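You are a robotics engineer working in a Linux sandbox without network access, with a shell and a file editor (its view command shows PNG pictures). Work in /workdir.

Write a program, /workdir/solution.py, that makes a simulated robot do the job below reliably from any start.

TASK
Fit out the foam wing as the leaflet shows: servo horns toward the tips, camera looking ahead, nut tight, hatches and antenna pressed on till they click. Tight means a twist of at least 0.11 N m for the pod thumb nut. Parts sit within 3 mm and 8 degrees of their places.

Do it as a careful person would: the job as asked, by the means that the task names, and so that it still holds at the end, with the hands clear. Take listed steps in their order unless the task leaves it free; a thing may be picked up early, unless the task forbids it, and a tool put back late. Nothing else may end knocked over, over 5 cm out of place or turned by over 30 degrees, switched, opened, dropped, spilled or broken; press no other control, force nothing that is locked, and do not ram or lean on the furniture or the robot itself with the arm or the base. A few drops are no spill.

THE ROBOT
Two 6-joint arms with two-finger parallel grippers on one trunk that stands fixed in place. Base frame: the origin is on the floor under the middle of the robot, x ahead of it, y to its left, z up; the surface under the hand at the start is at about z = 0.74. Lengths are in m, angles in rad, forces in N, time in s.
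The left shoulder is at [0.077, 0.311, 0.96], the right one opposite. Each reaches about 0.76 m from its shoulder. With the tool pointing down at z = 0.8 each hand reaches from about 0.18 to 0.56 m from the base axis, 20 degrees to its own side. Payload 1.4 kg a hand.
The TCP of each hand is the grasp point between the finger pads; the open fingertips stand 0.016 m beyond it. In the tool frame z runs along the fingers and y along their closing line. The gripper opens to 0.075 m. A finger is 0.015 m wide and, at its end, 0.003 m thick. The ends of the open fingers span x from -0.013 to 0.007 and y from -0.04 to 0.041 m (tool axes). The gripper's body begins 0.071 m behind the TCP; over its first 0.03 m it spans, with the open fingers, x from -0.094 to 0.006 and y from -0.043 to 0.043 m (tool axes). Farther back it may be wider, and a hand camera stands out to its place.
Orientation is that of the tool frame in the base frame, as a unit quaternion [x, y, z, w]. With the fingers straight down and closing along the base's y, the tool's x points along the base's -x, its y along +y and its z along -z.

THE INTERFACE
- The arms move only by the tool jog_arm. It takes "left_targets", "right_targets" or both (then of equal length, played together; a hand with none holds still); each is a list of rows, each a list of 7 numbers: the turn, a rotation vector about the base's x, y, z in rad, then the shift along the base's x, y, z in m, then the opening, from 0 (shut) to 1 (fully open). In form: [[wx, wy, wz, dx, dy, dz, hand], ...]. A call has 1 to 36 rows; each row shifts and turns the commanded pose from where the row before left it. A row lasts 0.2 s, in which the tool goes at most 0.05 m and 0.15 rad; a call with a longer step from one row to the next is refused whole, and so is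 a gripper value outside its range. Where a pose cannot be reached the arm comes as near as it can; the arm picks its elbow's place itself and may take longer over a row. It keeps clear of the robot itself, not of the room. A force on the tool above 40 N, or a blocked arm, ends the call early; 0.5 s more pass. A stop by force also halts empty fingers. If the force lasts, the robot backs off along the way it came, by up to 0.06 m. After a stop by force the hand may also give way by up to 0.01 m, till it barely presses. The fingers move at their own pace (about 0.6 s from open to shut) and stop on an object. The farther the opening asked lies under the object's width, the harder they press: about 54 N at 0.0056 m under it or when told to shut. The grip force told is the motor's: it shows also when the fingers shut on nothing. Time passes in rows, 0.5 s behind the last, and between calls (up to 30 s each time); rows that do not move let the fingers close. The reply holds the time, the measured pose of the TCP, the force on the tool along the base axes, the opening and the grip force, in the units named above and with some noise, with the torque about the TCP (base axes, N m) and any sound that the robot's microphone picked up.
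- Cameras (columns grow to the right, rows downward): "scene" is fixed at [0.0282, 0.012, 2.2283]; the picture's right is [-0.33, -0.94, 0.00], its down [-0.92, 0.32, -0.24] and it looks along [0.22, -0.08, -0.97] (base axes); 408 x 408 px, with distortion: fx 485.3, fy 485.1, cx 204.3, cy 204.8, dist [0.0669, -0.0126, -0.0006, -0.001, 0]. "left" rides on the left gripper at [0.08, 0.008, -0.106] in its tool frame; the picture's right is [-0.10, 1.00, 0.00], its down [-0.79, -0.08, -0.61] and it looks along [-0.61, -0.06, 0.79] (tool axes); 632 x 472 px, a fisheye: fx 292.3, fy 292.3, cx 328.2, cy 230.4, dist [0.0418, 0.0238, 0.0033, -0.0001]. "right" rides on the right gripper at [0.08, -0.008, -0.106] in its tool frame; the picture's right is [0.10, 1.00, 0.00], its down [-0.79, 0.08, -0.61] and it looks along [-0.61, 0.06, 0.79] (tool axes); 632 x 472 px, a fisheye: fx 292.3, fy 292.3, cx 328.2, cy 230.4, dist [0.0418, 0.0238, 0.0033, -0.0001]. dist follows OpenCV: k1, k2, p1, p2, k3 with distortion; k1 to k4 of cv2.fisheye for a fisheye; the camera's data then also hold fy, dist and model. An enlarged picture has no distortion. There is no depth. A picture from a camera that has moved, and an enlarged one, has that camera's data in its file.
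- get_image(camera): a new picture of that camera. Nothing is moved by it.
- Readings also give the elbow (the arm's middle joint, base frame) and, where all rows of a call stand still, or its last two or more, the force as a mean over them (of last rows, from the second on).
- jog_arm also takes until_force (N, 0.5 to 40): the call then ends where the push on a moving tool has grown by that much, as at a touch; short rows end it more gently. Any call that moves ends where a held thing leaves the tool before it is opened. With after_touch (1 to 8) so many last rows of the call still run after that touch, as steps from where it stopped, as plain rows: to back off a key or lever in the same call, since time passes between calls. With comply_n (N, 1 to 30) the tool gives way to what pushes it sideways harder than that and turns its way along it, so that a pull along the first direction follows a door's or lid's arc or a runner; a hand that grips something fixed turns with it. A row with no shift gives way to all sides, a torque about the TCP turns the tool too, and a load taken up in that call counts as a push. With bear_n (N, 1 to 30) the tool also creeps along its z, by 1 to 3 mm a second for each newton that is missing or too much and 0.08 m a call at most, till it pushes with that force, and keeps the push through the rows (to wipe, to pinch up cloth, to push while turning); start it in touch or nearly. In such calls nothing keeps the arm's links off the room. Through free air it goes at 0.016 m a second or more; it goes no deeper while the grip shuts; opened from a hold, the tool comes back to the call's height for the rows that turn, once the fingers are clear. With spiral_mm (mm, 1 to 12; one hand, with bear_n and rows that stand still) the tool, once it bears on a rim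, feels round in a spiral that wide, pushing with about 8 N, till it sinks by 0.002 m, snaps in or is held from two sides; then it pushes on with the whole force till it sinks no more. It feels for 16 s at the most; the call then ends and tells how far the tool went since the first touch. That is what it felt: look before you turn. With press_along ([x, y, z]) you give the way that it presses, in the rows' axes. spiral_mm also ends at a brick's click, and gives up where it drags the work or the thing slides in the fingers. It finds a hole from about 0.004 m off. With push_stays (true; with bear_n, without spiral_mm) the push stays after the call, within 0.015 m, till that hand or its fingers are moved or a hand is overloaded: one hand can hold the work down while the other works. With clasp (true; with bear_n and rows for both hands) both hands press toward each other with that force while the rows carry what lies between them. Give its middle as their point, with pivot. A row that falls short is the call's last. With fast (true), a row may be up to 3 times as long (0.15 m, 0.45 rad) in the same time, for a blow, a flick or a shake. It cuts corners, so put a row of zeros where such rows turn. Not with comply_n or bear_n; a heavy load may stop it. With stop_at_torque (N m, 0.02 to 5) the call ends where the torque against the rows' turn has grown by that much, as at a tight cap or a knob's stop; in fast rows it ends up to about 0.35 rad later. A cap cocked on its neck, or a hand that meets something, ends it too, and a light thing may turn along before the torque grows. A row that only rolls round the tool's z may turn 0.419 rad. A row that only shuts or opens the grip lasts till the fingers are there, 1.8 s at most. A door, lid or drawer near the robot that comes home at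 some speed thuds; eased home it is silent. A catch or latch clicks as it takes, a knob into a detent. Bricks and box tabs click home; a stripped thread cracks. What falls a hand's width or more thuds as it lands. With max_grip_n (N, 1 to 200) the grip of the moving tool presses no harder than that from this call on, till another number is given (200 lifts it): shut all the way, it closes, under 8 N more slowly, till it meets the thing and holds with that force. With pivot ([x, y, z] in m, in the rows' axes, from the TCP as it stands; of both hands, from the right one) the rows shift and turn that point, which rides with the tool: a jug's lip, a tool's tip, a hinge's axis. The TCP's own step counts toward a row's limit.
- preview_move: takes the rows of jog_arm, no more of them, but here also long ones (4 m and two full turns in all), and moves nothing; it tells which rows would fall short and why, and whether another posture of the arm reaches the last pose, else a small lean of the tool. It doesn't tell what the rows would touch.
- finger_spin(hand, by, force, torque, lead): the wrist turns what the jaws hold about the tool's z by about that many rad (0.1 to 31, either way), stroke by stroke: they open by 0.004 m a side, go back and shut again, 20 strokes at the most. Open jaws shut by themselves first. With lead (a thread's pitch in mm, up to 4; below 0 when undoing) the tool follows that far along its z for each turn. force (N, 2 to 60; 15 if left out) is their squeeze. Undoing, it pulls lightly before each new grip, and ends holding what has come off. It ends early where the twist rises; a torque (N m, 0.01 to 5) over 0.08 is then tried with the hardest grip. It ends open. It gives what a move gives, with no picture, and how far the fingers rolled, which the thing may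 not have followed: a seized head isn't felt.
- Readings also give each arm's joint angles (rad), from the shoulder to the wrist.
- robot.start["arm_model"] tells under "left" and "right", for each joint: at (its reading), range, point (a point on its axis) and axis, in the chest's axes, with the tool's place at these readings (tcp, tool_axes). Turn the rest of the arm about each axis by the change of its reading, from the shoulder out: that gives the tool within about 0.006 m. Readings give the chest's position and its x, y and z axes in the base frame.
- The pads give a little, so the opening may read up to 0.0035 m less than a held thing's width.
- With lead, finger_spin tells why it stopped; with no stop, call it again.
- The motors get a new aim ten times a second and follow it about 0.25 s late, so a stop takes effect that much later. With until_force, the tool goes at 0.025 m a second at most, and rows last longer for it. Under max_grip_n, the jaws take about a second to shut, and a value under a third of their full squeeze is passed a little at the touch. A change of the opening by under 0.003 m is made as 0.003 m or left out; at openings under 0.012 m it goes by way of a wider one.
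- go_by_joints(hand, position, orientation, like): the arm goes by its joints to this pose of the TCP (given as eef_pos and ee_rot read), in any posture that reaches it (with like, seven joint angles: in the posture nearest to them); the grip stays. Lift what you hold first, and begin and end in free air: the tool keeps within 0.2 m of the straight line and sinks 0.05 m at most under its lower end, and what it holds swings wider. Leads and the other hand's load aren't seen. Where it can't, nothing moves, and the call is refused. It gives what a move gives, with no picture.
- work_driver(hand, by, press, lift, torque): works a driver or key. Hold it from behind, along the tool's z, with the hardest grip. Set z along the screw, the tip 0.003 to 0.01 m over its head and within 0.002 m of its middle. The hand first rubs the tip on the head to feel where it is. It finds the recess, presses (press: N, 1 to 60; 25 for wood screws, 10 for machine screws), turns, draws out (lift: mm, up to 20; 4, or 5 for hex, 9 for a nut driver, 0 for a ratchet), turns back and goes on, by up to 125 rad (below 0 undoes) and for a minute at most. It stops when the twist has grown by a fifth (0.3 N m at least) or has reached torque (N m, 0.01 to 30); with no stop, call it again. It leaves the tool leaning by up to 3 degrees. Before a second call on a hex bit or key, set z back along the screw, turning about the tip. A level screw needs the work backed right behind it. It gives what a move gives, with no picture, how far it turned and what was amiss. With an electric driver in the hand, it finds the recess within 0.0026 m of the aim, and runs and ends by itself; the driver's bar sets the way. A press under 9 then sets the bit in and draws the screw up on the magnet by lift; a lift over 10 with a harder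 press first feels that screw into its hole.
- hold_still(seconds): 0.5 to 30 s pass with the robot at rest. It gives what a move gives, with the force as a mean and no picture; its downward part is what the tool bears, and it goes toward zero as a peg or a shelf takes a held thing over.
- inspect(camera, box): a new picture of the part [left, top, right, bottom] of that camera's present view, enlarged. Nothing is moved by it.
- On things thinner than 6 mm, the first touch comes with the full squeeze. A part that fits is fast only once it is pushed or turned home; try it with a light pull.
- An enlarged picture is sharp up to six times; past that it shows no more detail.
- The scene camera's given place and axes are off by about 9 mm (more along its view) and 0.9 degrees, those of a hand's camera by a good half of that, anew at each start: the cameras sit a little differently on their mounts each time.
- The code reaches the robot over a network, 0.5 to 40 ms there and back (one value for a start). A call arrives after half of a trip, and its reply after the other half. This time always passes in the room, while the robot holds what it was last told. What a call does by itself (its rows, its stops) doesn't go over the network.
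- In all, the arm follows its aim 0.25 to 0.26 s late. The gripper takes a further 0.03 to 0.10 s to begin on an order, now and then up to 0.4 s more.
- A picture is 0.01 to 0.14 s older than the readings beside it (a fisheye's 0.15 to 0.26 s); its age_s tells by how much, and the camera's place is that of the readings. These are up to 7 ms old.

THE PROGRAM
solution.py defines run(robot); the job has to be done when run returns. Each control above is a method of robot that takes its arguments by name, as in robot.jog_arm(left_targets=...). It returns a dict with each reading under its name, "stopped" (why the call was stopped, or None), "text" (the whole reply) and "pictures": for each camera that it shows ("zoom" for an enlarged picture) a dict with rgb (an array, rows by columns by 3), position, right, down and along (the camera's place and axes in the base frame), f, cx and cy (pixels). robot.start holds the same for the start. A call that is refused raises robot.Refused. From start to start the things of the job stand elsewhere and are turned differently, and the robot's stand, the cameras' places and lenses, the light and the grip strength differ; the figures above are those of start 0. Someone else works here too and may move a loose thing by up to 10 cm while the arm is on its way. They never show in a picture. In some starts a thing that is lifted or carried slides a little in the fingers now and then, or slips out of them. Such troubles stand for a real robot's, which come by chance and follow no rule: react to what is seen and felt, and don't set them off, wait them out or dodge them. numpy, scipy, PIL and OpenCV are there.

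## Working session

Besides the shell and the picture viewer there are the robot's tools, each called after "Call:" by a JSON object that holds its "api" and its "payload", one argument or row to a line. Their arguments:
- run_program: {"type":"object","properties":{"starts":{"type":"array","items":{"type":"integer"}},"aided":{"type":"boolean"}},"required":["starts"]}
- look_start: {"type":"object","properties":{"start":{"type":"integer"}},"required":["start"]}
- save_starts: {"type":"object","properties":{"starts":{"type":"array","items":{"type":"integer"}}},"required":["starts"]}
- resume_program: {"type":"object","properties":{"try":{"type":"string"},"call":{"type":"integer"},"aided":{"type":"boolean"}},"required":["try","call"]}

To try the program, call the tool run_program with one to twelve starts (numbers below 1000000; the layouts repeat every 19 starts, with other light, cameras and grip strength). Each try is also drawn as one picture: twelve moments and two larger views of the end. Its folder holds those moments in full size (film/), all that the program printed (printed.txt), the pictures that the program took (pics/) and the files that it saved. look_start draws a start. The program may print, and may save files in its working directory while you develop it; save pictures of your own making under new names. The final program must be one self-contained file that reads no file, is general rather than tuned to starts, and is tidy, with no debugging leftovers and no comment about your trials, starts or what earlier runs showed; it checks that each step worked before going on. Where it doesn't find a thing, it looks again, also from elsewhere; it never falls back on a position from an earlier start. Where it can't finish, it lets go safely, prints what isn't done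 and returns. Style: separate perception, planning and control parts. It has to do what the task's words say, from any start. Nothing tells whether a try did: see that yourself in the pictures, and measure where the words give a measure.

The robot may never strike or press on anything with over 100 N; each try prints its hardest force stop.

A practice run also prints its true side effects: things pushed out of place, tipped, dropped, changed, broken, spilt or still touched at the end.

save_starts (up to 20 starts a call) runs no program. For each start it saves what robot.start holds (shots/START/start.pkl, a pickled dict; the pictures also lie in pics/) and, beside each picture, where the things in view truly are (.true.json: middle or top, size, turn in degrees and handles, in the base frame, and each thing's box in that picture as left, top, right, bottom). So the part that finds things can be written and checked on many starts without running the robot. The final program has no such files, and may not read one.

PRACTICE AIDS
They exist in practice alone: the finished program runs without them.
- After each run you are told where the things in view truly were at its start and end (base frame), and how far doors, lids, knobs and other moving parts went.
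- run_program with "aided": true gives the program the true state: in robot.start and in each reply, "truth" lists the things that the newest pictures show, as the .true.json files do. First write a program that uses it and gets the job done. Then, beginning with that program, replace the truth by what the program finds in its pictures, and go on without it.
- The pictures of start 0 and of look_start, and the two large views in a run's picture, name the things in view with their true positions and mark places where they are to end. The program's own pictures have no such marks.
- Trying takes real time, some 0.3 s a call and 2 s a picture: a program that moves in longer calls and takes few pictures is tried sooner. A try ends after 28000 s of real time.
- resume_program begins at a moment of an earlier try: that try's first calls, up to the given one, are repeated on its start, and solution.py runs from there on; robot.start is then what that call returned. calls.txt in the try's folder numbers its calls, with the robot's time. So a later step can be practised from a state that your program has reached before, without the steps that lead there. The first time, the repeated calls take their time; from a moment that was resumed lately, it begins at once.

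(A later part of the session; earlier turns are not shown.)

```bash
cd /workdir; cat src/e_search.py
```

```text
# ======================================================================================
# Perception: searching a view for the wing, the trays and the parts
# ======================================================================================


@dataclass
class View:
    """The pictures that one hand's camera took from one place."""
    pictures: list
    camera: np.ndarray          # the camera's pose in the base frame, as well as it is known
    blockers: list              # the hand and its load, as (shape, pose in the camera's frame, margin)
    hand: str = None
    read: np.ndarray = None     # the tool's pose as the arm read it

    def behind(self, things):
        """The same view, less what these (shape, pose) cover."""
        extra = [(shape, inv(self.camera) @ frame, 0) for shape, frame in things]
        return View(self.pictures, self.camera, self.blockers + extra, self.hand, self.read)

    def colours(self, points, blur=0.7):
        """The colours at points of the base frame, and whether these are in sight."""
        local = apply(inv(self.camera), points).reshape(-1, points.shape[-2], 3)
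        colours, shown = np.zeros(local.shape, np.float32), np.zeros(local.shape[:2], bool)
        for picture in sorted(self.pictures, key=lambda picture: picture.focal[0]):
            holds = picture.holds(local, 1)
            colours[holds] = picture.sample(local, blur)[holds]
            shown |= holds
        return colours.reshape(points.shape), (shown & self.unblocked(local)).reshape(points.shape[:-1])

    def free(self):
        """A map over the directions of sight: 1 where the blockers leave the view free."""
        mask = np.ones((640, 640), np.uint8)
        for shape, frame, _ in self.blockers:
            for solid in shape.solids:
                ends = solid.corners[solid.edges[:, :2]]
                points = np.vstack([ends[:, 0] + t * (ends[:, 1] - ends[:, 0]) for t in (0, 0.3, 0.7, 1)])
                cv2.fillConvexPoly(mask, cv2.convexHull(sight_map(apply(frame, points)).round().astype(np.int32)), 0)
        return cv2.erode(mask, None)

    def unblocked(self, local):
        return cv2.remap(self.free, sight_map(local), None, cv2.INTER_NEAREST) > 0

    def fit(self, shape, frame, covariance, reaches, blockers=(), prior=None):
        """Like fit_shape, with all poses in the base frame."""
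        back = inv(self.camera)
        blockers = self.blockers + [(other, back @ place, margin) for other, place, margin in blockers]
        fit = fit_shape(self.pictures, shape, back @ frame, covariance, reaches, blockers,
                        None if prior is None else back @ prior)
        fit.frame = self.camera @ fit.frame
        return fit


def sight_map(points):
    rays = unit(points)
    return (320 + 420 * rays[..., :2] / (1 + rays[..., 2:])).astype(np.float32)


WORK_AREA = (40, 860, -800, 800)
CELL = 5.0


def table_grid(height, cell):
    """Points on a level plane over the work area; rows run along x and columns along y."""
    x, y = np.meshgrid(np.arange(*WORK_AREA[:2], cell), np.arange(*WORK_AREA[2:], cell), indexing="ij")
    return np.stack([x, y, np.full_like(x, height)], -1)


def top_view(view, height, cell=CELL):
    colours, shown = view.colours(table_grid(height, cell), 1.0)
    return colour_features(colours), shown


def best_placement(evidence, patterns, headings):
    """Slides and turns patterns over maps of evidence; gives the best pose on the table and its score."""
    size, best = len(patterns[0]), (np.eye(4), -1.0)
    for angle in headings:
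        spin = cv2.getRotationMatrix2D((size // 2, size // 2), np.degrees(angle), 1)
        score = sum(cv2.filter2D(layer.astype(np.float32), -1, cv2.warpAffine(pattern, spin, (size, size)),
                                 borderType=cv2.BORDER_CONSTANT) for layer, pattern in zip(evidence, patterns))
        row, column = np.unravel_index(score.argmax(), score.shape)
        if score[row, column] > best[1]:
            best = shift(WORK_AREA[0] + row * CELL, WORK_AREA[2] + column * CELL, TABLE) @ turn(Z, angle), score[row, column]
    return best


def pattern_grid(radius):
    steps = np.arange(-int(radius / CELL), int(radius / CELL) + 1) * CELL
    return np.meshgrid(steps, steps, indexing="ij")


def balanced(inside, outside):
    return (inside / inside.sum() - outside / outside.sum()).astype(np.float32)


def search_wing(view):
    """A rough pose of the wing from its foam and its orange stripes, with a score up to 1."""
    x, y = pattern_grid(270)
    span = np.abs(y)
    body = (span < 220) & (x > leading_edge(span)) & (x < trailing_edge(span)) | (span < 22) & (np.abs(x) < 140)
    orange = body & (span > 52) & ((x > hinge_line(span)) | (np.abs(span - 173) < 13))
    around = cv2.dilate(body.astype(np.uint8), None, iterations=4) > body
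    features, shown = top_view(view, TABLE + 14)
    evidence = [colour_match(features, colour) * shown for colour in ("foam", "orange")]
    patterns = [balanced(body & ~orange, around) / 2, balanced(orange, (body | around) & ~orange) / 2]
    return best_placement(evidence, patterns, np.arange(-180, 180, 7.5) * DEG)


def search_tray(view, wing, side):
    """A rough pose of a tray on one side of the wing from its outline, with a score up to 1."""
    x, y = pattern_grid(200)
    inset = np.minimum(TRAY.high[0] - np.abs(x), TRAY.high[1] - np.abs(y))
    features, shown = top_view(view, TABLE + RIM)
    shown &= side * apply(inv(wing), table_grid(TABLE, CELL))[..., 1] > 0
    evidence = (colour_match(features, "tray") - colour_match(features, "table")) * shown
    pattern = balanced((inset > 0) & (inset < 20), (inset < 0) & (inset > -20)) / 2
    return best_placement([evidence], [pattern], np.arange(-90, 90, 5) * DEG)


def search_leaflet(view, wing):
    """The pose of the leaflet's foot, which is looked for behind the wing, with a score up to 1."""
    x, y = pattern_grid(260)
    card, before = (x > 0) & (x < 30) & (np.abs(y) < 200), (x < 0) & (x > -30) & (np.abs(y) < 230)
    beside = (x > 0) & (x < 30) & (np.abs(np.abs(y) - 240) < 15)
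    features, shown = top_view(view, TABLE)
    behind = apply(inv(wing), table_grid(TABLE, CELL))[..., 0] > 150
    evidence = (1 - 2 * colour_match(features, "table")) * shown * behind
    return best_placement([evidence], [balanced(card, before | beside) / 2], heading(wing) + np.arange(-30, 31, 3) * DEG)


def table_outline(top):
    """A mask over a top view: the hull of the table top that shows in it."""
    features, shown = top
    bare = cv2.morphologyEx(((colour_match(features, "table") > 0.7) & shown).astype(np.uint8), cv2.MORPH_OPEN, np.ones((9, 9)))
    if bare.any():
        cv2.fillConvexPoly(bare, cv2.convexHull(cv2.findNonZero(bare)), 1)
    return bare > 0


def colour_map(features, shown, colour, cell):
    """Where a colour shows in a picture with cells of this size.  Amid foam, white has to be brighter than that."""
    match = (colour_match(features, colour) * shown).astype(np.float32)
    if colour == "white":
        area, share, light = (cv2.GaussianBlur(np.float32(layer), (0, 0), 20 / cell) + 1e-6
                              for layer in (shown, match, match * features[0]))
        match *= 1 - ramp(share / area, 0.3, 0.5) * ramp(features[0] - light / share, 0.13, 0.04)
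    return match


def colour_spots(top, cell, kind, favour, count):
    """Places (x, y) in a top view that have about as much of a kind's colour as that part would show.
    `favour` is a map of where the part is to be expected."""
    features, shown = top
    match = colour_map(features, shown, kind.colour, cell)
    radius = max(0.3 * kind.spot_size[1], 3) / cell
    strength = cv2.GaussianBlur(match, (0, 0), radius) - cv2.GaussianBlur(match, (0, 0), 3 * radius)
    if kind.rodlike:
        strength = cv2.GaussianBlur(np.maximum(strength, 0), (0, 0), kind.spot_size[2] / 5 / cell) * 8
    peaks = np.argwhere((strength > 0.04) & (strength >= cv2.dilate(strength, None, iterations=int(2 * radius) + 1)))
    peaks = peaks[np.argsort(-(strength * favour)[tuple(peaks.T)])[:count]]
    return peaks * cell + (WORK_AREA[0], WORK_AREA[2])


class Patch:
    """A small picture around a line of sight, in which a part's silhouette is tried in many poses."""

    def __init__(self, view, kind, point, slack):
        self.kind, self.eye = kind, view.camera[:3, 3]
        radius = np.linalg.norm(kind.shape.corners - kind.spot, axis=1).max()
        self.cell = min(kind.shape.extent / 14, 2.5)
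        self.half, self.slack = int(1.12 * radius / self.cell) + 3, int(slack / self.cell) + 1
        self.across = unit(np.cross(point - self.eye, view.camera[:3, 1]))
        self.upward = unit(np.cross(point - self.eye, self.across))
        steps = np.arange(-self.half - self.slack, self.half + self.slack + 1) * self.cell
        self.points = point + steps[:, None, None] * self.upward + steps[:, None] * self.across
        colours, shown = view.colours(self.points, 1.0)
        features = colour_features(colours)
        self.colours = np.array([solid.colour for solid in kind.shape.solids] + [""])
        self.matches = {colour: colour_map(features, shown, colour, self.cell) for colour in set(self.colours[:-1])}
        self.amid_foam = np.mean(colour_match(features, "foam") * shown) > 0.3 * shown.mean()
        self.rays = unit(self.points[self.slack:-self.slack, self.slack:-self.slack] - self.eye)

    def scores(self, frame):
        """For each shift of the silhouette, how well the colours in it fit and those around it do not."""
        back = inv(frame)
        rays = self.rays.reshape(-1, 3) @ back[:3, :3].T
        painted = self.colours[self.kind.shape.paint(apply(back, self.eye), rays)].reshape(self.rays.shape[:2])
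        inside = (painted != "").astype(np.uint8)
        near = cv2.dilate(inside, None)
        total, weights = 0, 1e-6
        for colour, match in self.matches.items():
            mine = (painted == colour).astype(np.uint8)
            around = cv2.dilate(mine, None, iterations=3) > np.where(inside, cv2.dilate(mine, None), near)
            if mine.sum() > 2 and around.any():
                weight = math.sqrt(mine.sum()) * (0.1 if colour == "white" and self.amid_foam else 1)
                total = total + weight * cv2.matchTemplate(match, balanced(mine, around), cv2.TM_CCORR)
                weights += weight
        return total / weights + np.zeros((2 * self.slack + 1,) * 2)

    def best_shift(self, frame):
        """The best score, and the pose slid along the table to where it is reached."""
        scores = self.scores(frame)
        row, column = np.unravel_index(scores.argmax(), scores.shape)
        centre = apply(frame, self.kind.spot)
        ray = centre + self.cell * ((row - self.slack) * self.upward + (column - self.slack) * self.across) - self.eye
        return scores[row, column], shift(*(self.eye + ray * (centre[2] - self.eye[2]) / ray[2] - centre)) @ frame


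def colour_score(view, kind, frame):
    return Patch(view, kind, apply(frame, kind.spot), 0).scores(frame).max()


def poses_near(view, kind, point, floor, down, slack):
    """Poses of a part near a line of sight with `down` pointing down, best first, each with its colour score."""
    eye, height = view.camera[:3, 3], apply(kind.resting(down, 0, 0, 0, floor), kind.spot)[2]
    spot = eye + (point - eye) * (height - eye[2]) / (point[2] - eye[2])
    patch = Patch(view, kind, spot, slack)
    period = 2 * np.pi / (kind.turns if abs(down[2]) > 0.99 else 1)
    angles = np.linspace(0, period, math.ceil(period * patch.half / 4.5), endpoint=False)
    tried = [patch.best_shift(kind.resting(down, angle, *spot[:2], floor)) for angle in angles]
    peaks = [this for number, this in enumerate(tried)
             if this[0] >= max(tried[number - 1][0], tried[(number + 1) % len(tried)][0])]
    return sorted(peaks, key=lambda entry: -entry[0])


def resting_doubt(kind, frame, slide, spin, lift, lean):
    """The covariance of a lying part's pose: in mm and degrees along the table, then off it."""
    carry = adjoint(inv(frame) @ shift(*apply(frame, kind.centre)) @ turn(Z, math.atan2(frame[1, 1], frame[0, 1])))
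    return carry @ spread((slide, slide, lift), (min(lean, 1) if kind.rodlike else lean, lean, spin)) @ carry.T


def levelled(kind, frame):
    """A lying part's pose without the leans that are too slight to be told from none."""
    up, half = frame[2, :3].copy(), (kind.shape.high - kind.shape.low) / 2
    up[np.abs(up) < np.maximum(0.05, np.minimum(1 / np.maximum(half, half[np.abs(up).argmax()]), 0.2))] = 0
    return frame @ shift(*kind.shape.middle) @ turn(np.cross(unit(up), frame[2, :3])) @ shift(*-kind.shape.middle)


def grounded(kind, frame, floor, eye, within=3):
    """The pose of a part, slid along the line of sight onto the floor unless it is well over that."""
    excess, sight = apply(frame, kind.shape.corners)[:, 2].min() - floor, frame[:3, 3] - eye
    return shift(*-excess * sight / sight[2]) @ frame if excess < within else frame


def settle_on_edges(view, kind, frame, blockers=()):
    """Fits a part near a resting pose, letting it lean only where the edges ask for that.
    Gives how likely it is that the part is there, from 0 to 1, and its pose."""
    reach = np.clip(np.linalg.norm(view.camera[:3, 3] - frame[:3, 3]) / 300, 0.6, 1.2) * np.array([4, 2, 1.2])
    fit = view.fit(kind.shape, frame, resting_doubt(kind, frame, 4, 8, 1.5, 1), reach, blockers)
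    if 0.25 < fit.support < 0.72:
        leaning = view.fit(kind.shape, fit.frame, resting_doubt(kind, fit.frame, 4, 8, 4, 10), np.r_[reach[0], reach], blockers)
        fit = leaning if leaning.support > fit.support + 0.07 else fit
    return max(colour_score(view, kind, fit.frame), 0) ** 0.5 * fit.support, levelled(kind, fit.frame)


CERTAIN, SURE, LIKELY = 0.66, 0.56, 0.42      # scores of a part that has been seen
PRINT = 0.12                                    # the least contrast of lettering


def identify(view, kind, point, floor, slack, thorough=False):
    """The likeliest pose of a part near a line of sight, as settle_on_edges gives it."""
    best = (0.0, None)
    for down in kind.rests:
        for colour, frame in poses_near(view, kind, point, floor, down, slack)[:2]:
            edge_on = kind.thin and kind.turns == 1 and abs(unit(view.camera[:3, 3] - point) @ frame[:3, 1]) < 0.2
            if colour > 0.25 and not edge_on:
                score, frame = settle_on_edges(view, kind, frame)
                best = max(best, (score * (1 if down[2] < -0.99 else 0.88), frame), key=lambda entry: entry[0])
        if best[0] > (0.85 if thorough else SURE):
            break
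    return best


def lettering_contrast(view, kind, frame):
    """How strongly print shows where a part in this pose has its lettering, or None if that is out of sight."""
    a, b = kind.lettering
    x, y = np.meshgrid(np.arange(-a, a, 0.4), np.arange(-b, b, 0.4))
    points = apply(frame, np.stack([x, y, np.full_like(x, kind.shape.high[2])], -1))
    colours, shown = view.colours(points)
    if unit(view.camera[:3, 3] - points.mean((0, 1))) @ frame[:3, 2] < 0.3 or shown.mean() < 0.7:
        return None
    brightness = np.log(colours + 10)
    detail = np.abs(brightness - cv2.GaussianBlur(brightness, (0, 0), 4)).max(-1)
    return float(np.percentile(detail[shown], 75))
```

```bash
cd /workdir; cat src/g_scene.py
```

```text
# ======================================================================================
# Perception: what is known of the scene
# ======================================================================================


@dataclass(eq=False)
class Part:
    name: str                   # of its kind
    bearer: str = None          # a hand, or the wing or tray that it lies on or near; None while it is not found
    frame: np.ndarray = None    # its pose in the bearer's frame
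    score: float = 0.0          # how well it has been seen where it is
    seat: Seat = None           # where it has been put in
    lost_at: np.ndarray = None  # where it was last known to be
    taken_from: np.ndarray = None   # where it lay before it was picked up
    gripped: np.ndarray = None      # its pose in the tool's frame when it was picked up
    blank: list = field(default_factory=list)       # the directions of its faces that showed no lettering
    oriented: bool = False      # whether it is known which face has the lettering
    obscure: bool = False       # whether it has to be moved before that can be told
    clicked: bool = False       # whether it was heard to click home
    in_doubt: bool = False      # whether it seems to have slipped in the fingers
    missed: int = 0             # how often the whole table was searched for it in vain
    askew: bool = False         # whether it has to be taken out of its seat again

    @property
    def kind(self):
        return KINDS[self.name]

    @property
    def lies(self):
        return self.bearer is not None and self.bearer not in HANDS


def camera_pose(shot):
    left, _, right = np.linalg.svd(np.array([shot["right"], shot["down"], shot["along"]], float).T)
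    return pose(np.array(shot["position"]) * 1000, left @ right)


def tool_pose(reply, hand):
    return pose(np.array(reply[f"{hand}_eef_pos"]) * 1000, Rotation.from_quat(reply[f"{hand}_ee_rot"]).as_matrix())


PADS = shift(0, 0, TIP - 4)                     # where the fingers pinch a part
IN_PLANE = np.array([1, 0, 1, 0, 1, 0])         # the ways in which a part can slip between them
SLIPS = [np.array([x, 0, z, 0, angle * DEG, 0]) for x, z in ((0, 0), (0, 5), (-5, 0), (5, 0))
         for angle in (0, -12, 12, -25, 25, -40, 40)]


def slipped(frame, slip):
    return PADS @ from_step(slip) @ inv(PADS) @ frame


def slip_between(frame, other):
    """The slip that takes a held part nearest to another pose in the tool's frame."""
    return as_step(inv(PADS) @ other @ inv(frame) @ PADS) * IN_PLANE


def held_doubt(frame, slide, swing):
    """The covariance of a held part's pose, to which the pads leave little freedom across them."""
    carry = adjoint(inv(frame) @ PADS)
    return carry @ spread((slide, 0.6, slide), (0.6, swing, 0.6)) @ carry.T


def nearest_symmetry(kind, frame, other):
    """The turn of a part in one pose that brings it nearest to another pose."""
    return min(kind.symmetries, key=lambda symmetry: gap(frame @ symmetry, other)[1])


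def misfit(kind, seat, frame):
    """How a part with this pose in the wing lies off its seat, as a step in the wing's axes."""
    home = seat.frame @ nearest_symmetry(kind, seat.frame, frame)
    foot = np.r_[0, 0, 0 if frame[2, 2] > 0 else kind.shape.high[2]]
    return np.r_[apply(frame, foot) - apply(home, foot), rotvec(frame @ inv(home))]


def standing_out(part, points):
    """How far some points of a part in a seat lie over their places."""
    home = part.seat.frame @ nearest_symmetry(part.kind, part.seat.frame, part.frame)
    return (apply(part.frame, points) - apply(home, points))[:, 2]


def sits_well(part):
    """Whether a part is down in its seat.  One that lies level in a pocket cannot but be on the floor."""
    off = misfit(part.kind, part.seat, part.frame)
    level = part.seat.fit == "pocket" and np.linalg.norm(off[3:5]) < 5 * DEG and off[2] < 3.3
    return (level or standing_out(part, part.kind.shape.corners).max() < 2.3) and np.linalg.norm(off[:2]) < 2


def ways_to_sit(kind, seat, home, eye):
    """The (pose, covariance) in which a part may be found in its seat, and then stuck on the way there."""
    low, high = kind.shape.low, kind.shape.high
    if seat.fit == "thread":
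        yield from ((shift(0, 0, height) @ home, spread((0.2, 0.2, 3), 0.3)) for height in (0.5, 4))
        return
    yield home, resting_doubt(kind, home, 0.6, 1, 2, 2)
    stuck = [shift(0, 0, share * seat.rim) @ home for share in (0.5, 1)]
    if seat.fit == "pocket":
        sight = eye - home[:3, 3]
        stuck += [shift(*aside, seat.rim) @ home for aside in [seat.rim * sight[:2] / sight[2], *circle(0, 0, 0, 6, 8)[:, :2]]]
    for foot, axis in (((low[0], 0, 0), -Y), ((high[0], 0, 0), Y), ((0, low[1], 0), X), ((0, high[1], 0), -X)):
        angles = np.minimum(np.array([1, 0.5]) * seat.rim / np.abs(np.cross(axis, Z) @ (high - low)), 0.5)
        stuck += [home @ shift(*foot) @ turn(axis, angle) @ shift(*-np.array(foot)) for angle in angles]
    yield from ((frame, resting_doubt(kind, frame, 1.5, 2, 2, 4)) for frame in stuck)


class Scene:
    """Where the wing, the trays, the leaflet and the parts are."""

    def __init__(self, calibration, nominal_mounts):
        self.calibration, self.nominal_mounts = calibration, nominal_mounts
        self.parts = [Part(seat.kind) for seat in SEATS]
        self.balance = {}
        self.leaflet = None
        self.wing_seen = False      # whether the latest view bore out the wing's place

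    @property
    def wing(self):
        return self.calibration.place("wing")

    def where(self, part):
        return self.calibration.place(part.bearer) @ part.frame

    def lay(self, part, frame):
        """Notes that a part lies in this pose."""
        middle = apply(frame, part.kind.shape.middle)
        on_wing = self.floor(middle) > TABLE + TRAY_FLOOR or not self.trays()
        part.bearer = "wing" if on_wing else min(self.trays(), key=lambda pair: gap(pair[1], frame)[0])[0].name
        part.frame = inv(self.calibration.place(part.bearer)) @ frame

    def lose(self, part, point):
        part.bearer, part.seat, part.score, part.lost_at = None, None, 0.0, point

    def load(self, hand):
        return next((part for part in self.parts if part.bearer == hand), None)

    def occupant(self, seat):
        return next((part for part in self.parts if part.seat is seat), None)

    def lying(self, *left_out):
        """The (shape, pose) of the parts that lie about or sit in the wing."""
        return [(part.kind.shape, self.where(part)) for part in self.parts if part.lies and part not in left_out]

    def trays(self):
        return [(tray, self.calibration.place(tray.name)) for tray in TRAYS.values() if tray.name in self.calibration.known]

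    def holders(self):
        """The kinds of part that the trays have holders for, each with its pose there."""
        return [(name, place @ frame) for tray, place in self.trays() for name, frame in tray.holders]

    def holder_of(self, part):
        """The pose that a tray's holder gives a part that stands in it, or None."""
        frame = self.where(part)
        places = [place @ nearest_symmetry(part.kind, place, frame) for name, place in self.holders() if name == part.name]
        return next((place for place in places if max(gap(place, frame) * np.array([1, 40])) < 7), None)

    def empty_holders(self):
        return [(name, frame) for name, frame in self.holders() if all(gap(other, frame)[0] > 12 for _, other in self.lying())]

    def presume(self, parts):
        """Takes those of some parts that have not been seen to stand in their holders."""
        for name, frame in self.empty_holders():
            if part := next((part for part in parts if part.name == name and not part.lies), None):
                self.lay(part, frame)

    def furniture(self):
        """The (shape, pose) of all that is not a part."""
        things = [(SHELF, np.eye(4))] + [(tray.body, frame) for tray, frame in self.trays()]
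        things += [(WING_BODY, self.wing)] if "wing" in self.calibration.known else []
        return things + ([(LEAFLET, self.leaflet)] if self.leaflet is not None else [])

    def floor(self, point):
        """The height of what a part near this point would lie on."""
        for _, frame in self.trays():
            if np.all(np.abs(apply(inv(frame), point)[:2]) < TRAY.high[:2]):
                return TABLE + TRAY_FLOOR
        things = [(WING_BODY, self.wing)] + [(part.kind.shape, self.where(part)) for part in self.parts
                                             if part.seat and not part.kind.slender]
        depths = [shape.entries(apply(inv(frame), (*point[:2], TABLE + 100)), -frame[2:3, :3]).min() for shape, frame in things]
        return TABLE + 100 - min(*depths, 100)

    def ground(self, point, eye):
        """The height of what a part would lie on that is seen toward this point."""
        floor = self.floor(point)
        return self.floor(eye + (point - eye) * (floor + 8 - eye[2]) / (point[2] - eye[2]))

    def blockers(self, point, radius, *left_out):
        """The (shape, pose, margin) of what may hide the things around a point."""
        shelf = [(SHELF, np.eye(4), 3)] if point[0] - radius < SHELF.high[0] + 30 else []
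        return shelf + [(shape, frame, 1) for shape, frame in self.lying(*left_out)
                        if np.linalg.norm(apply(frame, shape.middle) - point) < radius + shape.extent]

    def observe(self, hand, shots, opening, others):
        """Makes a view of a hand's pictures and corrects the calibration by the wing and the trays in it.
        `others` are the (shape, pose) of the other arm."""
        read = camera_pose(shots[-1]) @ inv(self.nominal_mounts[hand])
        self.calibration.travel(hand, read)
        camera = self.calibration.camera(hand, read)
        blockers = [(fingers(round(opening)), inv(self.calibration.mounts[hand]), 1)]
        blockers += [(shape, inv(camera) @ frame, 3) for shape, frame in others if (inv(camera) @ frame)[2, 3] > 60]
        view = View([Picture(shot, self.balance.get(hand, (1, 1, 1))) for shot in shots], camera, blockers, hand, read)
        if part := self.load(hand):
            self.follow_load(view, part)
        self.wing_seen = "wing" in self.calibration.known and self.register(view, "wing", WING)
        for tray, frame in self.trays():
            if np.linalg.norm((frame - view.camera)[:2, 3]) < 270:      # from farther off, its rim is too fine
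                self.register(view, tray.name, TRAY)
        return view

    def register(self, view, name, shape):
        """Fits the wing or a tray about where it is thought to be; tells whether it is there."""
        frame = self.calibration.place(name)
        doubt = 4 * self.calibration.doubt(view.hand, view.read, frame, name) + spread(1, 0.3)
        error = math.sqrt(np.trace(doubt[:3, :3]) + np.trace(doubt[3:, 3:]) * 100 ** 2)
        blockers = self.blockers(frame[:3, 3], shape.extent)
        fit = view.fit(shape, frame, doubt, [reach for reach in (12, 6) if reach < 1.5 * error] + [3, 1.5, 1], blockers)
        for offset in ((0, 0, 0), (14, 0, 0), (-14, 0, 0), (0, 14, 0), (0, -14, 0), (0, 0, 12), (0, 0, -12)):
            if fit.seen > 200 and fit.support < 0.64:
                wider = doubt + spread((8, 8, 3), (0.5, 0.5, 3))
                other = view.fit(shape, frame @ shift(*offset), wider, (12, 6, 3, 1.5, 1), blockers, frame)
                fit = other if other.seen > 200 and other.support > fit.support + 0.05 else fit
        if fit.seen < 120 or fit.support < 0.6:
            return False
        self.calibration.learn(view.hand, view.read, name, inv(view.camera) @ fit.frame, fit.information)
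        view.camera = self.calibration.camera(view.hand, view.read)
        return True

    def find_anew(self, view, name, side=0):
        """Searches a view for the wing, or for a tray on one side of it, without regard to where it was."""
        shape = WING if name == "wing" else TRAY
        frame, _ = search_wing(view) if name == "wing" else search_tray(view, self.wing, side)
        fit = view.fit(shape, frame, spread(20, 5), (18, 12, 6, 3, 1.5), self.blockers(frame[:3, 3], shape.extent))
        if fit.seen < 500 or fit.support < 0.6 or name != "wing" and abs(fit.frame[2, 3] - TABLE) > 18:
            return False
        if name not in self.calibration.known:
            self.calibration.put(name, fit.frame)
        self.calibration.learn(view.hand, view.read, name, inv(view.camera) @ fit.frame, fit.information)
        view.camera = self.calibration.camera(view.hand, view.read)
        self.wing_seen |= name == "wing"
        return True

    def follow_load(self, view, part):
        """Measures how a hand holds its part."""
        mount = self.calibration.mount(view.hand)
        blockers = view.blockers + [(WING_BODY, inv(view.camera) @ self.wing, -1)]

        def fit_from(slip, slide, swing, reaches):
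            guess = slipped(part.gripped, slip_between(part.gripped, part.frame) + slip)
            return fit_shape(view.pictures, part.kind.shape, inv(mount) @ guess, held_doubt(guess, slide, swing), reaches, blockers)

        def merit(fit):
            slip = slip_between(part.frame, mount @ fit.frame)
            return fit.support - 0.01 * np.linalg.norm(slip[:3]) - 0.002 * abs(slip[4]) / DEG

        fit = fit_from(np.zeros(6), *((0.4, 0.7) if part.kind.slender else (1.5, 3)), (2.5, 1.2, 0.7))
        lowest = min(apply(view.camera @ fit.frame, part.kind.shape.corners), key=lambda corner: corner[2])
        if fit.support < part.score - 0.06 and not part.kind.thin and lowest[2] > self.floor(lowest) + 3:
            others = [fit_from(slip, 3, 8, (4, 2.5, 1.2, 0.7)) for slip in SLIPS]
            other = max((other for other in others if other.seen > 0.7 * fit.seen), key=merit, default=fit)
            part.in_doubt |= fit.support < 0.4 or merit(other) > merit(fit) + 0.02
            fit = other if merit(other) > merit(fit) + 0.02 else fit
        part.score = fit.support
        if fit.support > 0.4:
            part.frame = mount @ fit.frame
        view.blockers.append((part.kind.shape, inv(mount) @ part.frame, 1.5))

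    def watch_load(self, view, part, tool, slack=0.0):
        """Measures from the side how far a part in the other hand has slipped; gives its pose if it showed.
        `slack` is how far, in mm, the two arms may be at odds."""
        view = View(view.pictures, view.camera, [entry for entry in view.blockers if entry[0] is not part.kind.shape])
        blockers = self.blockers(tool[:3, 3], 120) + [(WING_BODY, self.wing, -1)]
        best = Fit(None, None)
        for guess in [part.frame] + [slipped(part.gripped, slip) for slip in SLIPS]:
            doubt = held_doubt(guess, 3, 6) + spread(slack, 0.4 * slack)
            fit = view.fit(part.kind.shape, tool @ guess, doubt, (5 + slack, 3, 1.5, 0.8), blockers)
            best = fit if fit.support > best.support + 0.03 else best
            if best.support > 0.75:
                break
        if best.support < 0.5:
            return None
        part.frame = slipped(part.frame, slip_between(part.frame, inv(tool) @ best.frame))
        part.in_doubt, part.score = False, 0.0
        return best.frame

    def locate(self, view, part, slack=16):
        """Finds a lying part anew near where it is thought to be; tells whether it is there."""
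        kind, before = part.kind, self.where(part)
        point = apply(before, kind.spot)
        rest = view.behind(self.lying(part, *[other for other in self.parts if not other.seat]))
        score, frame = settle_on_edges(rest, kind, grounded(kind, before, self.floor(point), view.camera[:3, 3]))
        stands = score > LIKELY and part.kind.thin and gap(frame, before)[0] < 7 and self.holder_of(part) is not None
        if not stands and (score < max(CERTAIN, part.score - 0.03) or not part.oriented):
            other = identify(rest, kind, point, self.floor(point), slack, thorough=True)
            score, frame = other if other[0] > score + 0.02 else (score, frame)
        if score < LIKELY:
            return False
        self.take_in(view, part, score, frame)
        self.read_lettering(view, part)
        return True

    def finds(self, view, part):
        """Measures a part where it is thought to be, in a seat or not; tells whether it is there.
        At its slot, the spar cannot be told from that."""
        return (part.name == "spar" or self.check_seat(view, part)) if part.seat else self.locate(view, part)

    def right(self, part):
        """Takes a fin that leans in a socket or a holder to stand upright, as a grip will make it."""
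        if part.seat and sits_well(part):
            part.frame = shift(0, 0, misfit(part.kind, part.seat, part.frame)[2]) @ part.seat.frame
        if (frame := self.holder_of(part)) is not None:
            self.lay(part, frame)

    def review(self, view, part):
        """Corrects the poses of the loose parts around a part."""
        for other in self.parts:
            if other.lies and other is not part and not other.seat and gap(self.where(other), self.where(part))[0] < 130:
                frame, seen = self.where(other), view.behind(self.lying(other))
                if seen.colours(apply(frame, other.kind.shape.corners)[None])[1].mean() > 0.7:
                    score, frame = settle_on_edges(seen, other.kind, frame)
                    if score > SURE:
                        self.lay(other, frame)

    def take_in(self, view, part, score, frame):
        """Notes a part's pose.  Of the poses that look alike, it keeps the one that it has had, if any."""
        kind = part.kind
        frame = grounded(kind, frame, min(self.floor(frame[:3, 3]), TABLE + TRAY_FLOOR) - 1.5, view.camera[:3, 3], 0)
        alike = [frame @ a @ b for a in kind.lookalikes for b in kind.symmetries] if part.lies else []
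        same = [other for other in alike if max(gap(other, self.where(part)) * np.array([1, 60])) < 15]
        if same:
            frame = min(same, key=lambda other: gap(other, self.where(part))[1])
        else:
            part.blank, part.oriented = [], False
        part.score = score
        self.lay(part, frame)

    def read_lettering(self, view, part):
        """Tells from a close view which of the poses that look alike is the true one, as far as it shows."""
        if not part.kind.lettering:
            part.oriented = True
            return
        frames = [self.where(part) @ other for other in part.kind.lookalikes]
        view = view.behind(self.lying(part))
        contrasts = [lettering_contrast(view, part.kind, frame) for frame in frames]
        if part.oriented and (contrasts[0] is None or contrasts[0] >= PRINT):
            return
        part.blank += [frame[:3, 2] for frame, contrast in zip(frames, contrasts) if contrast is not None and contrast < PRINT]
        printed = [frame for frame, contrast in zip(frames, contrasts) if contrast is not None and contrast >= PRINT]
        left = printed or [frame for frame in frames if all(frame[:3, 2] @ other < 0.8 for other in part.blank)] or frames[:1]
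        self.lay(part, max(left, key=lambda frame: frame[2, 2]))
        part.oriented = len(left) == 1

    def check_seat(self, view, part):
        """Measures how a part lies at its seat; tells whether it is there."""
        kind, seat = part.kind, part.seat
        home = self.wing @ seat.frame @ nearest_symmetry(kind, seat.frame, part.frame)
        blockers, best, lead = self.blockers(home[:3, 3], 80, part) + [(WING_BODY, self.wing, -1.0)], None, 0.0
        for number, (guess, doubt) in enumerate(ways_to_sit(kind, seat, home, view.camera[:3, 3])):
            fit = view.fit(kind.shape, guess, doubt, (2.5, 1.5, 0.8), blockers)
            sunk = apply(inv(home) @ fit.frame, kind.centre)[2] < kind.centre[2] - 2.5
            if fit.support > lead and fit.seen > 20 and (seat.fit == "thread" or not sunk):
                best, lead = fit, fit.support + (0.03 if number else 0.1)
            if lead > 0.9:
                break
        if best is None or best.support < 0.4 or colour_score(view, kind, best.frame) < 0.1:
            return False
        part.frame, part.score = inv(self.wing) @ best.frame, best.support
        return True

    def raised_ends(self, view, seat):
        """Whether the spar stands out of its slot, as a view across the slot shows by the black on the foam
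        beside it; for those of the sides (1 for the left, -1 for the right) on which this view tells."""
        ends, eye = {}, apply(inv(self.wing), view.camera[:3, 3]) - seat.frame[:3, 3]
        for side in (1, -1) if abs(eye[0]) > 0.45 * eye[2] else ():
            x, y = np.meshgrid(seat.frame[0, 3] + np.outer((1, -1), np.arange(5.4, 16, 2.4)).ravel(), side * np.arange(66, 106, 2.0))
            colours, shown = view.colours(apply(self.wing, np.stack([x, y, wing_top(x, y)], -1)))
            brightness, rows = colour_features(colours)[0], shown.all(1)
            if rows.mean() >= 0.3:
                ends[side] = np.mean(brightness[rows].min(1) < np.percentile(brightness[rows], 75) - 0.95) > 0.5
        return ends

    def search(self, view, parts, around):
        """Looks for parts in a view: in the trays' holders first, then wherever their colours show,
        beginning near the point `around`."""
        for name, frame in self.empty_holders():
            if part := min((part for part in parts if part.name == name), key=lambda part: part.score, default=None):
                score, found = settle_on_edges(view, part.kind, frame, self.blockers(frame[:3, 3], 200))
                if gap(found, frame)[0] < 6 and score + 0.15 > max(LIKELY, part.score):
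                    self.take_in(view, part, score + 0.15, found)
        grid = table_grid(TABLE + 14, 2.0)
        features, shown = top_view(view, TABLE + 14, 2.0)
        shown &= table_outline((features, shown))
        favour = 1 / (1 + (np.linalg.norm(grid[..., :2] - around[:2], axis=-1) / 220) ** 4)
        for part in sorted(parts, key=lambda part: part.kind.colour in ("black", "white", "gold")):
            if part.score > SURE:
                continue
            rest, spotted = self.views_for(view, part)
            top = features, shown & spotted.unblocked(apply(inv(view.camera), grid))
            for spot in colour_spots(top, 2.0, part.kind, favour, 4 if part.lost_at is None else 7):
                point = np.r_[spot, TABLE + 14]
                score, frame = identify(rest, part.kind, point, self.ground(point, view.camera[:3, 3]), max(9, 0.2 * part.kind.spot_size[2]))
                if score > max(LIKELY, part.score) and not (part.name == "spar" and self.is_near(frame, SEATS[0])):
                    self.take_in(view, part, score, frame)
                if part.score > SURE:
                    break

    def views_for(self, view, part):
        """The view less what may be mistaken for a part, and the same less all else that has its colour.
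        A part that has been lost may have fallen on the wing or on another part."""
        colour, strayed = part.kind.colour, part.lost_at is not None
        others = [(other.kind.shape, self.where(other)) for other in self.parts if other.lies and other is not part
                  and (other.seat or other.score >= SURE) and (other.kind.colour == colour or not strayed)]
        rest = view.behind(others + ([(LEAFLET, self.leaflet)] if self.leaflet is not None else []))
        marks = [(TRAY_LABEL, frame) for _, frame in self.trays()] if colour == "white" else []
        if not strayed or colour in WING_MARKS:
            marks.append((WING_MARKS[colour] if strayed else WING_BODY, self.wing))
        return rest, rest.behind(marks)

    def is_near(self, frame, seat):
        """Whether a part in this pose lies in a seat or at its mouth."""
        off = misfit(KINDS[seat.kind], seat, inv(self.wing) @ frame)
        return np.linalg.norm(off[:2]) < 7 and np.linalg.norm(off[3:]) < 25 * DEG

    def fell_into(self, view, part, seat):
        """Tells whether a part that has left the fingers has ended in a seat, and notes it if so."""
        home = self.wing @ seat.frame
        if part.name == "spar" or not (self.is_near(self.where(part), seat) if part.lies else math.dist(part.lost_at[:2], home[:2, 3]) < 40):
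            return False
        trial = replace(part, bearer="wing", frame=seat.frame, seat=seat)
        if self.check_seat(view, trial) and trial.score > 0.6 and colour_score(view, part.kind, self.where(trial)) > 0.3:
            part.bearer, part.frame, part.seat, part.score = "wing", trial.frame, seat, trial.score
        return part.seat is seat
```

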